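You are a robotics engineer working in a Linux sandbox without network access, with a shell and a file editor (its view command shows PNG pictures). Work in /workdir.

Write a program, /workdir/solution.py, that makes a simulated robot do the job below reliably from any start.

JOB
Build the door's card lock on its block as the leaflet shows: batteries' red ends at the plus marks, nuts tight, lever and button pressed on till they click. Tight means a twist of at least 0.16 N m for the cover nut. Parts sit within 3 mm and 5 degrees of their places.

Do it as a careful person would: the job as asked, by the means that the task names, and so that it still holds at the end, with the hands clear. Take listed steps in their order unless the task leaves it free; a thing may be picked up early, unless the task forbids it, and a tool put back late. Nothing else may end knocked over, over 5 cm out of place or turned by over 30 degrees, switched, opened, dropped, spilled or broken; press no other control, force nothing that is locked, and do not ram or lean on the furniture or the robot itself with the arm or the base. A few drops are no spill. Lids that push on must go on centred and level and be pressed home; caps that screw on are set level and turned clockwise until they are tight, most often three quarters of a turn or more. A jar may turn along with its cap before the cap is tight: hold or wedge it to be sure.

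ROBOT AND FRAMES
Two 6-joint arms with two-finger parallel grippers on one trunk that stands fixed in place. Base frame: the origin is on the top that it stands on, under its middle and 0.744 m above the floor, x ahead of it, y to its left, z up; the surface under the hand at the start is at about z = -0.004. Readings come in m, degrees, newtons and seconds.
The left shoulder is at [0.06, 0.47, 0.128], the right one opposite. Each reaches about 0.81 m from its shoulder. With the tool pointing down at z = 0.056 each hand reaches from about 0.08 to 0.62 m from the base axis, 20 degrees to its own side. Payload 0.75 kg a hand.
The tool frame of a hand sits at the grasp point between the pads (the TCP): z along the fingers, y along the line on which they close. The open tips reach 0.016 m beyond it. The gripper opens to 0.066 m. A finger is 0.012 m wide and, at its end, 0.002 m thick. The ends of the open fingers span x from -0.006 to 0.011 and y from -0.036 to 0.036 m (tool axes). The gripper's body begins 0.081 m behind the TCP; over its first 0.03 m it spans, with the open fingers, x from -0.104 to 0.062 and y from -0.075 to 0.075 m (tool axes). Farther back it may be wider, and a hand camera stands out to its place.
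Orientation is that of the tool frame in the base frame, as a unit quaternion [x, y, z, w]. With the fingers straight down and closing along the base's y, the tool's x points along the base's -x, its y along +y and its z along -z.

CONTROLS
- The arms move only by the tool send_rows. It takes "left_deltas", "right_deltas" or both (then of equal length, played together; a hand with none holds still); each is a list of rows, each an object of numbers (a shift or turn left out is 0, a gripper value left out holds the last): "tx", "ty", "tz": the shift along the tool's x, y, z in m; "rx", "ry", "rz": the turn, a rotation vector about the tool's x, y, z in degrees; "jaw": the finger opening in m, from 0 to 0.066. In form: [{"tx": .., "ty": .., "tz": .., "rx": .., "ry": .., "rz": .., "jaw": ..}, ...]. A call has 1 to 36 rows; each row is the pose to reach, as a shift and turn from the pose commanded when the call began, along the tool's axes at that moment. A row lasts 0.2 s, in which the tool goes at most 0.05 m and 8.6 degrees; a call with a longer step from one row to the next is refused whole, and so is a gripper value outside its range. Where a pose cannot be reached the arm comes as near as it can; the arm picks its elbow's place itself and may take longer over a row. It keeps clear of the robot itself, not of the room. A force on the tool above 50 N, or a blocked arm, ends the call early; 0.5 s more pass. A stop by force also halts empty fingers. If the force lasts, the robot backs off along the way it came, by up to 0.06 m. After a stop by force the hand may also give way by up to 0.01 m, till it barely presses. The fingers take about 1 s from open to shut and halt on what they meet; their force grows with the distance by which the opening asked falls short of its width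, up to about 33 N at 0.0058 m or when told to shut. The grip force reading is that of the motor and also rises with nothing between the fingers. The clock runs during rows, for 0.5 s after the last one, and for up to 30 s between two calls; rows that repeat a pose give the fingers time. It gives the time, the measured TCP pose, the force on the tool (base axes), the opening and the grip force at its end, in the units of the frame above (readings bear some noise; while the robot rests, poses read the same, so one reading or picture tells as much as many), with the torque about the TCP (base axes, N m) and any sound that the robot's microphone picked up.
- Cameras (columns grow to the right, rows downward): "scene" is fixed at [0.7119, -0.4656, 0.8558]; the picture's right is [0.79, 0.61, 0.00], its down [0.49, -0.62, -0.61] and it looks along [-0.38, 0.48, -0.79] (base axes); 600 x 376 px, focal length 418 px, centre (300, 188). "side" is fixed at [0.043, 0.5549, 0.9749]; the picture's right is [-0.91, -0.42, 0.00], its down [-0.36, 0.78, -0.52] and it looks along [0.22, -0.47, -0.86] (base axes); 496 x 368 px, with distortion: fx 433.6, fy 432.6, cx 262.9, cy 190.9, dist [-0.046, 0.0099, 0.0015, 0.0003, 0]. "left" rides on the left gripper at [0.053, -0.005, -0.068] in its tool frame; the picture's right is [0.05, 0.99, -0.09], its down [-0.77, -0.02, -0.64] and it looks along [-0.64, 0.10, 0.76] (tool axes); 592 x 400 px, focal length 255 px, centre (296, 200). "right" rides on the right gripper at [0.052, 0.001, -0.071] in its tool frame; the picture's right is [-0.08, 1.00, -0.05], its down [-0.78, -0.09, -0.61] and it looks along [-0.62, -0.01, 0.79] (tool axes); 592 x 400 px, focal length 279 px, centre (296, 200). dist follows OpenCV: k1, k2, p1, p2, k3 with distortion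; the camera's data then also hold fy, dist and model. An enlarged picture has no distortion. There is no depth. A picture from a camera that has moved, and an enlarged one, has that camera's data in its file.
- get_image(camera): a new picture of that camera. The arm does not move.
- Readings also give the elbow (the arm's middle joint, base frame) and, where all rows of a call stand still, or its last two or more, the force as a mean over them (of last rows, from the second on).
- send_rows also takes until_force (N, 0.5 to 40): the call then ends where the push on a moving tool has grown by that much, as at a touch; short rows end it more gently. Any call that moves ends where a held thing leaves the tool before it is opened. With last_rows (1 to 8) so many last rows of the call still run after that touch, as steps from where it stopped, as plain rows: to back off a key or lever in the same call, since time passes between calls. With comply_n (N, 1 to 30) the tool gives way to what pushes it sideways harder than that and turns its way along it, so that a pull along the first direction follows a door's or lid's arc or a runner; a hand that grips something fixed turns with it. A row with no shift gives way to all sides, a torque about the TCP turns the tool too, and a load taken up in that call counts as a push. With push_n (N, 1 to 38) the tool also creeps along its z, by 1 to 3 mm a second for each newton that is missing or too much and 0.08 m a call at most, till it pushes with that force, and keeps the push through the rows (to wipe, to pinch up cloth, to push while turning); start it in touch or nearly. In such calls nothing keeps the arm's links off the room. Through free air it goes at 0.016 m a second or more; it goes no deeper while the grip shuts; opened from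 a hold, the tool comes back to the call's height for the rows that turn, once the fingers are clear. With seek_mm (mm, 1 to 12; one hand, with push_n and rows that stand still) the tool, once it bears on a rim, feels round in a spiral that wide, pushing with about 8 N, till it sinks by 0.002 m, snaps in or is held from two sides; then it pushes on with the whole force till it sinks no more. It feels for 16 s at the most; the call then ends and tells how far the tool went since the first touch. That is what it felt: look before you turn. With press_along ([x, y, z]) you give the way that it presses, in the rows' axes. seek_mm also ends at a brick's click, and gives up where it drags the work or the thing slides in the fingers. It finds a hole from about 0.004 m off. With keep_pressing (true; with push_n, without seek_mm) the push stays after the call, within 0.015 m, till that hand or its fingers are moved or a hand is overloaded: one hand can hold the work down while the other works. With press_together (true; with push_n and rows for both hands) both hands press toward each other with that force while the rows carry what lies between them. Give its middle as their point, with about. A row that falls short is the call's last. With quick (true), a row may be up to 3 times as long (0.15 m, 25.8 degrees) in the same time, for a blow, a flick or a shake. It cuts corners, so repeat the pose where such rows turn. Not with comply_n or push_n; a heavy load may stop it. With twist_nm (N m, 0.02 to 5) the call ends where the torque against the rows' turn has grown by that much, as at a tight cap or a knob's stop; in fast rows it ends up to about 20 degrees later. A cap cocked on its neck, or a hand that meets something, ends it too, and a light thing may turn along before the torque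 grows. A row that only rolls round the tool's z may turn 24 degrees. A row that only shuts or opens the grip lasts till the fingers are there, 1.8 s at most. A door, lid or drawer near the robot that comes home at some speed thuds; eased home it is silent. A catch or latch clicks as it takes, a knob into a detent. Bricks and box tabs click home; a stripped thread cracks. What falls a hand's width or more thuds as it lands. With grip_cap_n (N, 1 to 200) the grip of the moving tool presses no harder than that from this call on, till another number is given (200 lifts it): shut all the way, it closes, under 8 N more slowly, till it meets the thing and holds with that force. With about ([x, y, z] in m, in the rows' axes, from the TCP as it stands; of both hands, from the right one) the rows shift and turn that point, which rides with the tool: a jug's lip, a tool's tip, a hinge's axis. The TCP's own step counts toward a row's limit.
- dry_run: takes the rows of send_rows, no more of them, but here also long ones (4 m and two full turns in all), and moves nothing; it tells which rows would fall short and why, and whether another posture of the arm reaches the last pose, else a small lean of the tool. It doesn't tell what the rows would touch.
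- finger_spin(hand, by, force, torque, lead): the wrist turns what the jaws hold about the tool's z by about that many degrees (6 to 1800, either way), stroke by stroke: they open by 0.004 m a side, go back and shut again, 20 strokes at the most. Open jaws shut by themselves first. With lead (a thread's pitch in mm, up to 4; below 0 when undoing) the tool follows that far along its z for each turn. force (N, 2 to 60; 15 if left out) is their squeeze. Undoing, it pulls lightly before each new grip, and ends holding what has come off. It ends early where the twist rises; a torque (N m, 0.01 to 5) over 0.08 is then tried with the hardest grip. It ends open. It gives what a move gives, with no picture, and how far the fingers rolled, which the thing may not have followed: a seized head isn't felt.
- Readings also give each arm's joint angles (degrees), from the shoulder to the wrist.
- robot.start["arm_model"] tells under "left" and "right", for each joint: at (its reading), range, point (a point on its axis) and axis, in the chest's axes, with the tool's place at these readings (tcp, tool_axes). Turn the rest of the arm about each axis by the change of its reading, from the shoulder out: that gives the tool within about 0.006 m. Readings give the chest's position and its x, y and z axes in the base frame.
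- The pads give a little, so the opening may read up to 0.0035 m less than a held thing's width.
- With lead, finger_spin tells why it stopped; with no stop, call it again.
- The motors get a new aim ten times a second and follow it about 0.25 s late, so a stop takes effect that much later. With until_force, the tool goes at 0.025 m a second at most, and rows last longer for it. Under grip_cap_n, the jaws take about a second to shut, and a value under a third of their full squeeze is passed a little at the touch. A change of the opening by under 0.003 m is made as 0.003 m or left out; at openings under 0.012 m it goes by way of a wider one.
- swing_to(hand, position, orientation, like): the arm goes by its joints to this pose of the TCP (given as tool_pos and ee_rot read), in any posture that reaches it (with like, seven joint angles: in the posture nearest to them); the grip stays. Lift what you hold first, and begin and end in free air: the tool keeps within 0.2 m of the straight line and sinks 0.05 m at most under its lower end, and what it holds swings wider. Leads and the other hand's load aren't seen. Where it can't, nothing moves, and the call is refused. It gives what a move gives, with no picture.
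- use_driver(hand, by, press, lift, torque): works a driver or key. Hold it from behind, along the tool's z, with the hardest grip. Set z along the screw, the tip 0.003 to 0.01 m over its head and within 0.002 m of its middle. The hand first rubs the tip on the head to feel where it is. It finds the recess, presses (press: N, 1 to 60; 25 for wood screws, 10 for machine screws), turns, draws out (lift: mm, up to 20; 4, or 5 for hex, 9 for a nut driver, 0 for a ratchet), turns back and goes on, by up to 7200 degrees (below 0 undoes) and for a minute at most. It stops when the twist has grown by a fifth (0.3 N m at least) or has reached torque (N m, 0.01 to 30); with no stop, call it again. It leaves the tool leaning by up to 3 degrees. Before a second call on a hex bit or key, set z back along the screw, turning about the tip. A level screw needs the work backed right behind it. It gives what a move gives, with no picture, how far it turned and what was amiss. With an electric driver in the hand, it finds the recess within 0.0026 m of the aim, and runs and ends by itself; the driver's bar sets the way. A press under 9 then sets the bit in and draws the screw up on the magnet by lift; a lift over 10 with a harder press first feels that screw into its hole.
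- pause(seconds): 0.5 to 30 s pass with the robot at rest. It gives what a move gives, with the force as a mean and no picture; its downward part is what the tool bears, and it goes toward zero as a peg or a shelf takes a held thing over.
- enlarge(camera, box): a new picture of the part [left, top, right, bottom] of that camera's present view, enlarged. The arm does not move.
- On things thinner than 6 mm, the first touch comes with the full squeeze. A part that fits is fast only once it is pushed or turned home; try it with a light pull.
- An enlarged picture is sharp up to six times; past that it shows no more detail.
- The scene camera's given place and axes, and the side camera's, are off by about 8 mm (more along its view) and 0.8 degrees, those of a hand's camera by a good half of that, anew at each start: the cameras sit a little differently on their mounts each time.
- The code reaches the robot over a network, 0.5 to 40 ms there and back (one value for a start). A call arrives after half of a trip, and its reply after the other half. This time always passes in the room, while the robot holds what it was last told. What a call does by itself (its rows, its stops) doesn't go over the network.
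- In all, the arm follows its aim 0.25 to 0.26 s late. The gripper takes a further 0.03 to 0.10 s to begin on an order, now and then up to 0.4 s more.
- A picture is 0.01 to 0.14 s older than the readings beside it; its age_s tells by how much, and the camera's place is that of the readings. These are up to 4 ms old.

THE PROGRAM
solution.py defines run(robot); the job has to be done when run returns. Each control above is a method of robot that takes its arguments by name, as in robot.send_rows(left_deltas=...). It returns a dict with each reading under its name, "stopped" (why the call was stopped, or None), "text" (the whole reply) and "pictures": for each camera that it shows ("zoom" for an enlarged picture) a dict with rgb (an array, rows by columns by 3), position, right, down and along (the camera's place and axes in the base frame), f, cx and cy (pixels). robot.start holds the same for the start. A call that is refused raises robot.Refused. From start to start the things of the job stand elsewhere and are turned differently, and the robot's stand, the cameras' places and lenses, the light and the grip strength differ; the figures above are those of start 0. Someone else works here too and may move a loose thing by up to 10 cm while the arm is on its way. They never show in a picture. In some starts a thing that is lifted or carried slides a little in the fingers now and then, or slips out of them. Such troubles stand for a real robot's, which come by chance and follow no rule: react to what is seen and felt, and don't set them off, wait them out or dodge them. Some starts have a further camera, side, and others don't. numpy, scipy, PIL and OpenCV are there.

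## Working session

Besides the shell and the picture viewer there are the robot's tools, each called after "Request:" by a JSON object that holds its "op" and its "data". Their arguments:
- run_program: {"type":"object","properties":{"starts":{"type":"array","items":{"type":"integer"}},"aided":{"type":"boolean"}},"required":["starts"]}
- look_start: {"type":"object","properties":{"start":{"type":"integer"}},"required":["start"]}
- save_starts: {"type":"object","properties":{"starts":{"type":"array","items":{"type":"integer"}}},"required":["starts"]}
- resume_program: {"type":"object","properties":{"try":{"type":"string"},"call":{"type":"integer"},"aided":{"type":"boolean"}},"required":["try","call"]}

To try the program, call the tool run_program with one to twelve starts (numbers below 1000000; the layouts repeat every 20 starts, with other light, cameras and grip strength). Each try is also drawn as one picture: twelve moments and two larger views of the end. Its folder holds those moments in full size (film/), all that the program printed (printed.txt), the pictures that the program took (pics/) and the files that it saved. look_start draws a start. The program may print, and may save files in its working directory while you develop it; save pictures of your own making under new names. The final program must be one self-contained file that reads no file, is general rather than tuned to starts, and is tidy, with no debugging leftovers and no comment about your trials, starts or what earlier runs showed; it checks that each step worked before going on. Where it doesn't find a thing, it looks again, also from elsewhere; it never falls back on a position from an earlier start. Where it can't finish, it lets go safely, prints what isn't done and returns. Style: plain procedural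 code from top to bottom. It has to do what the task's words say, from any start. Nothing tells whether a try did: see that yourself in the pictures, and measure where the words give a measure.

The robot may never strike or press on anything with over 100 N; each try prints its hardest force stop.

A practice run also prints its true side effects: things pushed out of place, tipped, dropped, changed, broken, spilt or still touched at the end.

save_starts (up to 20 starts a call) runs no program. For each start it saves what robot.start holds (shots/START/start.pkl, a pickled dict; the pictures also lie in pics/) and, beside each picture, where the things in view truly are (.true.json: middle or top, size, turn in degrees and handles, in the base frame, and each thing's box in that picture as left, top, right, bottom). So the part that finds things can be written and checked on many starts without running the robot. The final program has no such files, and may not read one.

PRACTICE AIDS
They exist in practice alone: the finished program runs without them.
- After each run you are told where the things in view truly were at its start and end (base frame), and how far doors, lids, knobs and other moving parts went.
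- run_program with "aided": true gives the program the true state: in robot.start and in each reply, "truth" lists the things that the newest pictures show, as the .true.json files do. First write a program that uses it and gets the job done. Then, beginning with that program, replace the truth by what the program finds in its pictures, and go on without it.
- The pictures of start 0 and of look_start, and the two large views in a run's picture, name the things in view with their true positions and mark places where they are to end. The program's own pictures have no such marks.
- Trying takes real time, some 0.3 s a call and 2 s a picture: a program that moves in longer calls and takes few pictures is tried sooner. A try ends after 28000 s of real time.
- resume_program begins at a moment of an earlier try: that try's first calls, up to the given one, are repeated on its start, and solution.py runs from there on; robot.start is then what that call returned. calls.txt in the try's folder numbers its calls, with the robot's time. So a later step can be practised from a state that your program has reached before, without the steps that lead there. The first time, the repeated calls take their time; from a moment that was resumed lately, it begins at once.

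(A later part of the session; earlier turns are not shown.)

```bash
cd /workdir && cat src/e_arm.py
```

```text
# ---------------------------------------------------------------- the arms

UPPER_ARM, FOREARM, HAND_LENGTH, ELBOW_SET = np.hypot(0.06, 0.3), 0.3, 0.1997, np.degrees(np.arctan2(0.06, 0.3))
JOINT_LOW, JOINT_HIGH = np.array([-170, -100, 8, -170, 8, -171]), np.array([170, 67, 174, 170, 122, 171])
LEAST_REVERSAL = np.array([0.04, 0.15, 0.15, 0.12, 0.12, 0.2])
JOINT_STIFFNESS = np.array([3.4, 3.5, 3.5, 1.4, 2.0, 1.0])  # N m per degree
DOWN = turn(EY, 180)
OPEN, FULL_GRIP, LIGHT_GRIP = 0.066, 200, 12


class Trouble(Exception):
    """A step went wrong in a way that calls for a fresh look and another attempt."""


def spin(axis, degrees):
    c, s = np.cos(np.radians(degrees)), np.sin(np.radians(degrees))
    return np.array([[c, -s, 0], [s, c, 0], [0, 0, 1]] if axis == 'z' else [[c, 0, s], [0, 1, 0], [-s, 0, c]])


def forward(arm, q):
    """The tool's pose that the robot reckons from six joint angles."""
    waist = spin('z', arm['sense'] * q[0])
    forearm = waist @ spin('y', q[1] + q[2])
    tool = forearm @ spin('z', arm['sense'] * q[3]) @ spin('y', q[4]) @ spin('z', arm['sense'] * q[5])
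    upper = waist @ spin('y', q[1] + ELBOW_SET)
    return frame(tool, arm['shoulder'] + upper[:, 2] * UPPER_ARM + forearm[:, 2] * FOREARM + tool[:, 2] * HAND_LENGTH)


def backward(arm, T):
    """The joint angles for a reckoned pose, elbow up; beyond reach, those of the stretched arm."""
    wrist = T[:3, 3] - T[:3, 2] * HAND_LENGTH - arm['shoulder']
    far, waist = np.linalg.norm(wrist), heading(wrist)
    line_of_sight = np.degrees(np.arccos(wrist[2] / far))
    upper, lower = (np.degrees(np.arccos(np.clip((a * a + far * far - b * b) / (2 * a * far), -1, 1)))
                    for a, b in ((UPPER_ARM, FOREARM), (FOREARM, UPPER_ARM)))
    rest = (spin('z', waist) @ spin('y', line_of_sight + lower)).T @ T[:3, :3]
    return np.array([arm['sense'] * waist, line_of_sight - upper - ELBOW_SET, upper + lower + ELBOW_SET,
                     arm['sense'] * heading(rest[:2, 2]), np.degrees(np.arccos(np.clip(rest[2, 2], -1, 1))),
                     arm['sense'] * heading((-rest[2, 0], rest[2, 1]))])


def tool_at(arm, q=None):
    """Where the tool truly is at these joint readings (by default the present ones)."""
    return arm['trim'] @ shift(arm['base']) @ forward(arm, (arm['q'] if q is None else q) + arm['offsets'])


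def joints_for(arm, T):
    return backward(arm, shift(-arm['base']) @ inverse(arm['trim']) @ T) - arm['offsets']


def joint_room(q):
    """How many degrees the joints are from their limits; a nearly stretched elbow counts as one."""
    return min((q - JOINT_LOW).min(), (JOINT_HIGH - q).min(), q[2] - 32)


def give(arm, q, force):
    """By how many degrees each joint gives way to a downward force on the tool."""
    heights = np.array([forward(arm, q + 0.1 * step)[2, 3] for step in np.eye(6)])
    return -force * (heights - forward(arm, q)[2, 3]) / np.radians(0.1) / JOINT_STIFFNESS


def softness(arm, q):
    """By how many degrees each joint sags under the arm and its load, and by how many its friction holds it back."""
    forearm = np.sin(np.radians(q[1] + q[2]))
    tool = forward(arm, q * (0, 1, 1, 1, 1, 1))[0, 2]
    elbow_load = FOREARM * forearm + 0.08 * tool
    shoulder_load = elbow_load + 1.3 * UPPER_ARM * np.sin(np.radians(q[1] + ELBOW_SET))
    sag = np.array([0, 2.1 * shoulder_load, 1.4 * elbow_load, 0, 0, 0]) + (give(arm, q, arm['load']) if arm['load'] else 0)
    return sag, np.array([0.12, 0.1 + 0.55 * abs(sag[1]), 0.42, 0.15, 0.25, 0.15])


def new_arm(robot, name):
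    start, picture = robot.start, robot.start['pictures'][name]
    side = 1 if name == 'left' else -1
    arm = {'robot': robot, 'name': name, 'side': side, 'sense': -side, 'shoulder': np.array([0.06, 0.47 * side, 0.128]),
           'offsets': np.zeros(6), 'base': np.zeros(3), 'trim': np.eye(4), 'held': None, 'load': 0, 'jaw': OPEN,
           'clicked': False, 'parked': False, 'barred': {},
           'lens': {key: picture[key] for key in ('f', 'cx', 'cy')}, 'size': np.array(picture['rgb'].shape[1::-1]),
           'lag': np.zeros((6, 2)), 'doubt': np.tile(np.diag([0.3, 0.1]) ** 2, (6, 1, 1)), 'way': np.zeros(6)}
    read(arm, start)
    axes = Rotation.from_matrix(np.column_stack([picture['right'], picture['down'], picture['along']])).as_matrix()
    arm['mount'] = inverse(forward(arm, arm['q'])) @ frame(axes, picture['position'])
    lose_track(arm)
    return arm


def read(arm, reply):
    name = arm['name']
    rough = forward(arm, np.delete(reply[name + '_joint angles'], 2))
    arm['q'] = backward(arm, frame(rough[:3, :3], reply[name + '_tool_pos']))
    arm['opening'], arm['force'], arm['torque'] = reply[name + '_opening'], np.array(reply[name + '_force']), reply[name + '_wrist_torque']
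    for sound in re.findall('snap|click|pop', ' '.join(re.findall('heard:.*', reply['text']))):
        arm['clicked'] = sound != 'pop'
    return reply


def aim_for(arm, q, way):
    """The command that brings the joints to q when they come to it in these directions."""
    sag, friction = softness(arm, q)
    return q - sag - arm['lag'][:, 0] + way * (friction + arm['lag'][:, 1])


def lose_track(arm):
    """After the robot has changed its own command, reckons that command from the readings."""
    arm['command'] = aim_for(arm, arm['q'], arm['way'])
    arm['lost'] = True


def regain_track(arm):
    """In free air, gives the robot its command afresh, so that rows count from a known pose again."""
    arm['way'] = np.zeros(6)
    arm['command'] = aim_for(arm, arm['q'], arm['way'])
    pose = forward(arm, arm['command'])
    try:
        read(arm, arm['robot'].swing_to(hand=arm['name'], position=pose[:3, 3].tolist(), like=np.insert(arm['q'], 2, 0).tolist(),
                                        orientation=Rotation.from_matrix(pose[:3, :3]).as_quat().tolist()))
        arm['lost'] = False
    except arm['robot'].Refused:
        arm['doubt'][:, 0, 0] += 0.3 ** 2


def learn_lag(arm, moves):
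    """Updates each moved joint's sag and friction from where it came to rest (a small Kalman filter)."""
    surprise = aim_for(arm, arm['q'], arm['way']) - arm['command']
    for j in np.flatnonzero(moves > 0):
        doubt, seen = arm['doubt'][j], np.array([1, -arm['way'][j]])
        doubt += np.diag([0.03, 0.01]) ** 2 * (1 + min(np.linalg.norm(moves), 60) / 3)
        gain = doubt @ seen / (seen @ doubt @ seen + 0.06 ** 2)
        arm['lag'][j] += gain * surprise[j]
        doubt -= np.outer(gain, seen @ doubt)


def rows_between(start, poses):
    """Rows, as send_rows takes them, from a commanded pose to further ones."""
    steps = [gap(np.eye(4), inverse(start) @ T) for T in poses]
    return [dict(zip(('tx', 'ty', 'tz', 'rx', 'ry', 'rz'), map(float, np.r_[s[:3], np.degrees(s[3:])]))) for s in steps]


def ask(arm, control, **options):
    try:
        return getattr(arm['robot'], control)(**options)
    except arm['robot'].Refused as refusal:
        raise Trouble(f'the robot refused a call ({refusal})')


def send(arm, rows, **options):
    """Sends rows.  One that falls short counts as a stop."""
    reply = read(arm, ask(arm, 'send_rows', **{arm['name'] + '_deltas': rows}, **options))
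    return dict(reply, stopped=reply['stopped'] or 'out of reach') if 'out of reach' in reply['text'] else reply


def drive(arm, aims, **options):
    """Sends joint commands, a row each.  Gives the last reply."""
    for first in range(0, len(aims), 36):
        some = aims[first:first + 36]
        rows = rows_between(forward(arm, arm['command']), [forward(arm, aim) for aim in some])
        reply = send(arm, [dict(row, jaw=arm['jaw']) for row in rows], **options)
        arm['command'] = some[-1]
        if reply['stopped']:
            lose_track(arm)
            if arm['held'] and 'left the tool' in reply['stopped']:
                raise Trouble(f"the {arm['held']['item']['kind']} slipped out of the fingers")
            break
    return reply


def ramp(start, end, pace=0.7):
    return list(np.linspace(start, end, 2 + int(np.abs(end - start).max() / pace))[1:])


def follow(arm, path, free=True, **options):
    """Takes the joints through a list of readings, a row each, making up for their sag and friction.

    free says that nothing is touched on the way."""
    q, command, aims = arm['q'], arm['command'], []
    moves = np.abs(np.array(path) - q).max(0)
    stirred = moves > np.where((path[-1] - q) * arm['way'] < 0, LEAST_REVERSAL, 0.04)
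    for goal in path:
        arm['way'] = np.where(stirred & (np.abs(goal - q) > 1e-3), np.sign(goal - q), arm['way'])
        aims = aims or ramp(command, np.where(stirred, aim_for(arm, q, arm['way']), command))
        aims.append(np.where(stirred, aim_for(arm, goal, arm['way']), command))
        q = goal
    reply = drive(arm, aims + aims[-1:], **options)
    if free and not reply['stopped']:
        learn_lag(arm, moves * stirred)
    return reply


def press(arm, goal, force):
    """Aims for a pose, and so far beyond it with each joint that the tool bears straight down with about this force."""
    q = joints_for(arm, goal)
    beyond = give(arm, q, force)
    arm['way'] = np.sign(np.round(q + beyond - arm['q'], 1))
    aim = aim_for(arm, q, arm['way']) + beyond
    return drive(arm, ramp(arm['command'], aim, 0.5) + [aim] * 2)


def relax(arm):
    """Takes all push off the tool, leaving it where it is."""
    arm['way'] = np.zeros(6)
    return drive(arm, ramp(arm['command'], aim_for(arm, arm['q'], arm['way']), 1.0))


def eased(count):
    """Shares of a way, one for each row, that start and end gently."""
    steps = np.minimum(np.minimum(np.arange(count) + 1, 0.6 * np.arange(count, 0, -1)), 2)
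    return np.cumsum(steps) / steps.sum()


def straight(arm, goal, pace=0.012):
    """Joint readings along the straight line to a pose, at about pace metres a row."""
    start = tool_at(arm)
    step = gap(start, goal)
    count = int(max(np.linalg.norm(step[:3]) / pace, np.degrees(np.linalg.norm(step[3:])) / 4) * 1.2) + 2
    path = [joints_for(arm, nudge(start, step * share)) for share in eased(count)]
    if min(map(joint_room, path)) < min(joint_room(arm['q']), 0) - 3 or np.abs(np.diff([arm['q'], *path], axis=0)).max() > 25:
        raise Trouble('a pose is out of reach')
    return path


def sweep(arm, start, goal):
    """Joint readings evenly from one posture to another."""
    poses = [forward(arm, start + (goal - start) * share) for share in np.linspace(0, 1, 7)]
    steps = np.array([gap(a, b) for a, b in zip(poses, poses[1:])])
    rows = 6 * max(np.linalg.norm(steps[:, :3], axis=1).max() / 0.03, np.degrees(np.linalg.norm(steps[:, 3:], axis=1).max()) / 6.5)
    return [start + (goal - start) * share for share in eased(int(rows) + 3)]


def glide(arm, goal, pace=0.012, free=True):
    return follow(arm, straight(arm, goal, pace), free)


def settle(arm, goal, within, pace=0.008):
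    """Glides to a pose through free air, and again while the tool is farther from it than within (m)."""
    for _ in range(4):
        if glide(arm, goal, pace)['stopped'] or arm['force'][2] > 20:
            raise Trouble('the hand met something')
        if np.linalg.norm(gap(tool_at(arm), goal)[:3] * (1, 1, 0.7)) < within:
            return


def set_jaw(arm, opening, force=FULL_GRIP):
    arm['jaw'] = float(np.clip(opening, 0, OPEN))
    return send(arm, [{'jaw': arm['jaw']}] * 2, grip_cap_n=force)


def roll(arm, by):
    """Turns the wrist alone, clockwise as seen from behind."""
    reply = send(arm, [{'rz': float(a)} for a in ramp(0, by, 22)])
    arm['command'] = arm['command'] + (0, 0, 0, 0, 0, arm['sense'] * by)
    arm['way'][5] = arm['sense'] * np.sign(by)
    if reply['stopped']:
        lose_track(arm)


def twist_on(arm, count):
    """The twist against a clockwise roll (N m), as a mean of the last reading and so many more."""
    torques = [arm['torque']] + [send(arm, [{'rz': 0}])[arm['name'] + '_wrist_torque'] for _ in range(count)]
    return -np.mean(torques, axis=0) @ forward(arm, arm['q'])[:3, 2]
```

```bash
cd /workdir && cat src/g_plan.py
```

```text
# ---------------------------------------------------------------- choosing holds and ways

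FINGER_TIP, PAD_MIDDLE, PAD_HALF = 16 * MM, 3 * MM, 6 * MM
PICK_RISE, APPROACH_GAP, RELEASE_GAP = 48 * MM, 13 * MM, 5 * MM
TILTS, ALL_TILTS = range(-56, 57, 8), range(-160, 161, 8)


def body_of(item):
    return PARTS[item['kind']]['body']


def middle_of(kind, pose):
    return carry(pose, np.array(PARTS[kind]['middle']) * MM)


def hand_of(opening):
    return hand_bulk(round(min(opening, OPEN) / MM))


def obstacles(work, skip=()):
    """The shapes and poses of all that stands on the table, but for the items to skip."""
    fixed = [(body, work['board']) for body in (BOARD, TABLE, FIXTURES, LEAFLET)] + [(BLOCK, work['block']), (ROBOT_FEET, np.eye(4))]
    loose = [item for item in work['items'] if item['pose'] is not None and not any(item is other for other in skip)]
    return fixed + [(body_of(item), item['pose']) for item in loose]


def on_board(work, points):
    """How far inside the board's edge each point lies, seen from above."""
    return -outside(carry(inverse(work['board']), np.reshape(points, (-1, 3))) * (1, 1, 0), {'planes': BOARD['planes'][:, :4]})


def rested(work, kind, pose):
    """The pose raised or lowered till the part touches the board or the table."""
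    points = carry(pose, PARTS[kind]['body']['points'])
    ground = work['board'][2, 3] + np.where(on_board(work, points) > 0, BOARD_TOP, TABLE_TOP) * MM
    return shift(0, 0, (ground - points[:, 2]).max()) @ pose


def hold_pose(grip, yaw, tilt):
    """The tool's pose in the part's frame, leaning by tilt about the line on which the fingers close."""
    slant = np.radians(tilt)
    depth = max((grip['at'][2] - grip['low'] - PAD_HALF * abs(np.sin(slant))) / max(np.cos(slant), 0.5), 0 if grip['cant'] else 3 * MM)
    return shift(grip['at']) @ turn(EZ, yaw) @ turn(EX, grip['cant']) @ turn(EY, tilt) @ DOWN @ shift(-PAD_MIDDLE, 0, depth - FINGER_TIP)


def tip_height(tool):
    return carry(tool, [(PAD_MIDDLE + x, 0, FINGER_TIP) for x in (-PAD_HALF, PAD_HALF)])[:, 2].min()


def drawn_back(hold, pose, ground):
    """A hold on a tipped part at a pose, drawn back till the fingertips clear the ground."""
    return hold @ shift(0, 0, min(tip_height(pose @ hold) - ground - 0.8 * MM, 0) / max(-(pose @ hold)[2, 2], 0.5))


def lifted(tool, height):
    """The tool's pose moved up, as nearly straight as the plane between the fingers allows."""
    return shift(unit(EZ - tool[:3, 1] * tool[2, 1]) * height) @ tool


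def strain(arm, tool, height, to_roll=0):
    """A cost for the arm's posture at a pose and at a height above it; infinite if one is out of reach or leaves no room to roll."""
    cost = (angle(tool[:3, 2], -EZ) / 25) ** 2
    for pose in (tool, lifted(tool, height)):
        q = joints_for(arm, pose)
        if min(joint_room(q), JOINT_HIGH[5] - arm['sense'] * q[5] - to_roll) < 2:
            return np.inf
        cost += (max(58 - q[2], 0) / 18) ** 2 + (max(20 - min((q - JOINT_LOW).min(), (JOINT_HIGH - q).min()), 0) / 18) ** 2
    return cost


def barred(arm, tool, opening):
    """Whether the robot would keep the hand from coming so near to its own shoulder.

    A dry run tells.  It goes by the opening that the fingers have, so the pose is tried farther in by what they are yet to open."""
    if joints_for(arm, tool)[2] < 128:
        return False
    if not arm['held'] and arm['opening'] > 36 * MM:
        set_jaw(arm, 30 * MM)
    inward = unit(arm['shoulder'] * (1, 1, 0) - tool[:3, 3])
    wider = np.sign(inward @ tool[:3, 1]) * max(min(opening, OPEN) - arm['opening'], 0) / 2
    q = joints_for(arm, shift(7 * MM * inward) @ tool @ shift(0, wider, 0))
    key = tuple(np.round(2 * q))
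    if key not in arm['barred']:
        way = [*np.linspace(arm['command'], raised(arm, q, 0.12), 12)[1:], q]
        rows = rows_between(forward(arm, arm['command']), [forward(arm, stop) for stop in way])
        arm['barred'][key] = f' {len(rows)} (' in ask(arm, 'dry_run', **{arm['name'] + '_deltas': rows})['text']
    return arm['barred'][key]


def squeeze(arm, tool, opening, things):
    """A cost for how little room the hand has at a pose and on its way up; infinite if it would touch."""
    hand = hand_of(opening)
    if clearance(hand, tool, things, 1 * MM) < 0.2 * MM:
        return np.inf
    room = min(clearance(hand, lifted(tool, height), things, 7 * MM) for height in (6 * MM, 20 * MM, 45 * MM, 80 * MM))
    return np.inf if room < 0.5 * MM or barred(arm, tool, opening) else (7 - room / MM) ** 2 / 8


def approach(arm, tool, width, things):
    """The cost of coming round a part of this width, and the opening for it: a narrower one where there is no room for the usual."""
    for spare, cost in ((APPROACH_GAP, 0), (APPROACH_GAP / 2, 3)):
        cost += squeeze(arm, tool, width + spare, things)
        if cost < np.inf:
            break
    return cost, min(width + spare, OPEN)


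def cheapest(options):
    """The best of some options (cost, further cost, choice); the further cost is a function, called only where it can matter."""
    best = (np.inf, None)
    for cost, further, choice in sorted(options, key=lambda option: option[0]):
        if cost >= best[0]:
            break
        best = min(best, (cost + further(), choice), key=lambda pair: pair[0])
    return best


def seats_for(work, item, goal, hold):
    """The poses that count as the goal, with a cost for each: turned by the part's symmetry, and leaning where that may be.

    A leaning one is as high as the fingertips need."""
    turned, leaning = [goal['pose'] @ turn(EZ, yaw) for yaw in range(0, 360, PARTS[item['kind']]['period'] or 15)], []
    for pose, by in itertools.product(turned, goal.get('leans', ())):
        pose = rested(work, item['kind'], pose @ turn(hold[:3, 1], by))
        drop = max(goal['pose'][2, 3] + 1.5 * MM - tip_height(pose @ hold), 0)
        leaning.append((1 + (by / 16) ** 2 + drop / MM, shift(0, 0, drop) @ pose))
    return [(0, pose) for pose in turned] + leaning


def best_seat(work, arm, item, goal, hold, width):
    """The best pose in which to put down a part that is held like this, with its cost."""
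    nested = [other for other in work['items'] if item['kind'] == 'battery' and other['step'] is not None]
    things = obstacles(work, [item] + nested)
    return cheapest([(cost + strain(arm, pose @ hold, goal['hover'], goal.get('roll', 0)),
                      functools.partial(squeeze, arm, pose @ hold, width + RELEASE_GAP, things), pose)
                     for cost, pose in seats_for(work, item, goal, hold)])


def holds_on(work, item, start):
    """The ways to take a part at a pose: a cost, a function for the cost of coming round it, a name shared by like holds, and the hold."""
    things, part, holds = obstacles(work, [item]), PARTS[item['kind']], []
    ground, tipped = carry(start, body_of(item)['points'])[:, 2].min(), start[2, 2] < 0.7
    for number, grip in enumerate(part['grips'] + (part.get('rescues', []) if tipped else [])):
        for yaw, tilt in itertools.product(grip['yaws'], ALL_TILTS if tipped else TILTS):
            if tipped and abs((start @ turn(EZ, yaw))[2, 1]) > 0.2:
                continue
            hold = drawn_back(hold_pose(grip, yaw, tilt), start, ground) if tipped else hold_pose(grip, yaw, tilt)
            failures = sum(close_to(start @ hold, failed, 15 * MM, 20) for failed in work['failed holds'])
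            for arm in work['arms'].values():
                coming = functools.cache(functools.partial(approach, arm, start @ hold, grip['width'], things))
                name = (tilt, yaw % (part['period'] or 15), number, arm['name'])
                holds.append((strain(arm, start @ hold, PICK_RISE) + 4 * failures, coming, name, (arm, grip, hold)))
    return holds


def best_move(work, item, holds, goal):
    """The best of these holds for carrying a part to a goal, with its cost: the arm, the grip and the tool's pose on the part."""
    known = {}

    def further(coming, name, arm, grip, hold):
        if known.get(name) == np.inf or coming()[0] == np.inf:
            return np.inf
        if name not in known:
            known[name] = best_seat(work, arm, item, goal, hold, grip['width'])[0]
        return coming()[0] + known[name]

    return cheapest([(cost, functools.partial(further, coming, name, *move), move) for cost, coming, name, move in holds
                     if name[0] in goal.get('tilts', TILTS) and (move[1]['fits'] or 'seat' not in goal)])


def free_spots(work, item, rest=np.eye(4)):
    """Poses in which the part would rest on the flat, upright or tipped, clear of all else: a few between the arms and one before each."""
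    kind, body = item['kind'], body_of(item)
    things = [thing for thing in obstacles(work, [item]) if thing[0] is not BOARD and thing[0] is not TABLE]
    places = sorted(itertools.product(np.arange(0.13, 0.36, 0.015), np.arange(-0.12, 0.121, 0.03)),
                    key=lambda p: np.hypot(p[0] - 0.24, p[1] / 2))
    spots = []
    for ahead, aside, count in ((0, 0, 3), (0.08, 0.26, 1), (0.08, -0.26, 1)):
        for yaw in range(0, 360 if rest[2, 2] < 1 else PARTS[kind]['period'] or 1, 45):
            found, facing = [], turn(EZ, heading(work['block'][:3, 0]) + yaw) @ rest
            for x, y in places:
                place = (x + ahead, y + aside)
                if len(found) < count and all(np.linalg.norm(place - carry(other, body['middle'])[:2]) > 0.05 for other in found):
                    pose = rested(work, kind, shift(*place, 0) @ facing @ shift(-body['middle']))
                    inside = on_board(work, carry(pose, body['points']))
                    if (inside.min() > 2 * MM or inside.max() < -15 * MM) and clearance(body, pose, things) > 18 * MM:
                        found.append(pose)
            spots += found
    return spots


def best_way(work, item, start, goal):
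    """The best way from a pose to a goal, straight or by way of standing on a free spot: its cost, its first move and where that ends.

    A tipped part may be let go while it still leans, the more so if it is a flat one."""
    holds = holds_on(work, item, start)
    best = (*best_move(work, item, holds, goal), goal)
    if best[0] > 9:
        righting = {'leans': (-24, -12, 12, 24)} if start[2, 2] < 0.7 and item['kind'] != 'spindle' else {}
        if righting and 'tumbles' in PARTS[item['kind']]:
            righting = {'leans': range(-72, 73, 16), 'tilts': ALL_TILTS}
        onward = [(best_move(work, item, holds_on(work, item, pose), goal)[0], pose) for pose in free_spots(work, item)]
        for later, pose in sorted(onward, key=lambda pair: pair[0]):
            if later + 4 < best[0]:
                stop = {'pose': pose, 'hover': 30 * MM, **righting}
                cost, move = best_move(work, item, holds, stop)
                best = min(best, (cost + later + 3, move, stop), key=lambda way: way[0])
    return best


def plan_move(work, item, goal):
    """The next carry that brings a part towards its goal, or None: the arm, the grip, the tool's pose on the part and where it ends.

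    A tipped part that is hard to right as it lies is first laid down elsewhere."""
    part, best = PARTS[item['kind']], best_way(work, item, item['pose'], goal)
    rest, usual = (frame(item['pose'][:3, :3], 0), 55) if 'tumbles' in part else (turn(EY, part.get('tips', [0])[0]), 15)
    if best[0] > usual + 7 and item['pose'][2, 2] < 0.7:
        holds = holds_on(work, item, item['pose'])
        for pose in free_spots(work, item, rest):
            stop = {'pose': pose, 'hover': 30 * MM, 'tilts': ALL_TILTS}
            cost, move = best_move(work, item, holds, stop)
            if cost + usual < best[0]:
                best = min(best, (cost + best_way(work, item, pose, goal)[0] + 3, move, stop), key=lambda way: way[0])
    return (*best[1], best[2]) if best[0] < np.inf else None


def raised(arm, q, height):
    """A posture that holds the hand higher by about so much."""
    straight_up = joints_for(arm, shift(0, 0, height) @ tool_at(arm, q))
    if joint_room(straight_up) > 8:
        return straight_up
    back = np.degrees(height / np.linalg.norm(tool_at(arm, q)[:2, 3] - arm['shoulder'][:2]))
    return np.clip(q + (0, -back, 0, 0, back, 0), JOINT_LOW, JOINT_HIGH)


def rise(arm, height):
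    """Takes the hand up, as straight as the arm allows."""
    try:
        glide(arm, lifted(tool_at(arm), height), 0.008, free=False)
    except Trouble:
        follow(arm, sweep(arm, arm['q'], raised(arm, arm['q'], height)), free=False)


def travel(work, arm, goal):
    """Takes the hand to a pose by a way that keeps it and its load clear of everything."""
    other = next(a for a in work['arms'].values() if a is not arm)
    things = obstacles(work, [arm['held']['item']] if arm['held'] else []) + [(hand_of(OPEN), tool_at(other))]
    if not arm['held'] and arm['opening'] > arm['jaw'] + 4 * MM:
        set_jaw(arm, arm['jaw'])
    bodies = [(hand_of(max(arm['opening'], arm['jaw'])), np.eye(4))]
    if arm['held']:
        bodies.append((body_of(arm['held']['item']), arm['held']['pose']))

    def room(q):
        return min(clearance(body, tool_at(arm, q) @ place, things, 20 * MM) for body, place in bodies)

    if arm['lost'] and room(arm['q']) > 10 * MM:
        regain_track(arm)
    arm['trim'] = np.eye(4)
    start, end = arm['q'], joints_for(arm, goal)
    if joint_room(end) < 0:
        raise Trouble('a pose is out of reach')
    need, routes = min(20 * MM, 0.9 * room(start), 0.9 * room(end)), []
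    rises = ((0, 0), (0, 0.06), (0.06, 0), (0.06, 0.06), (0.12, 0.06), (0.06, 0.12), (0.12, 0.12), (0.2, 0.2), (0.12, 0.01))
    for outward, (first, last) in itertools.product((0, 12), rises):
        beside = end - (outward, 0, 0, 0, 0, 0)
        stops = [start] + [raised(arm, q, height) for q, height in ((start, first), (beside, last)) if height] + [end]
        path = [q for a, b in zip(stops, stops[1:]) for q in sweep(arm, a, b)]
        routes.append((min(map(room, path)), path))
        if routes[-1][0] >= need:
            break
    least, path = max(routes, key=lambda route: route[0])
    if least < min(need, 4 * MM):
        raise Trouble('there is no clear way for the hand')
    if follow(arm, path)['stopped']:
        raise Trouble('the hand met something on its way')
    arm['parked'] = False


def nearer_arm(work, item):
    return work['arms']['left' if item['pose'][1, 3] > 0 else 'right']


def parking_pose(arm):
    return shift(0.29, 0.42 * arm['side'], 0.21) @ turn(EZ, -20 * arm['side']) @ DOWN


def park(work, arm):
    if not arm['parked']:
        travel(work, arm, parking_pose(arm))
        arm['parked'] = True


def take_turn(work, arm):
    """Gets the other arm out of this one's way."""
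    park(work, next(a for a in work['arms'].values() if a is not arm))
```

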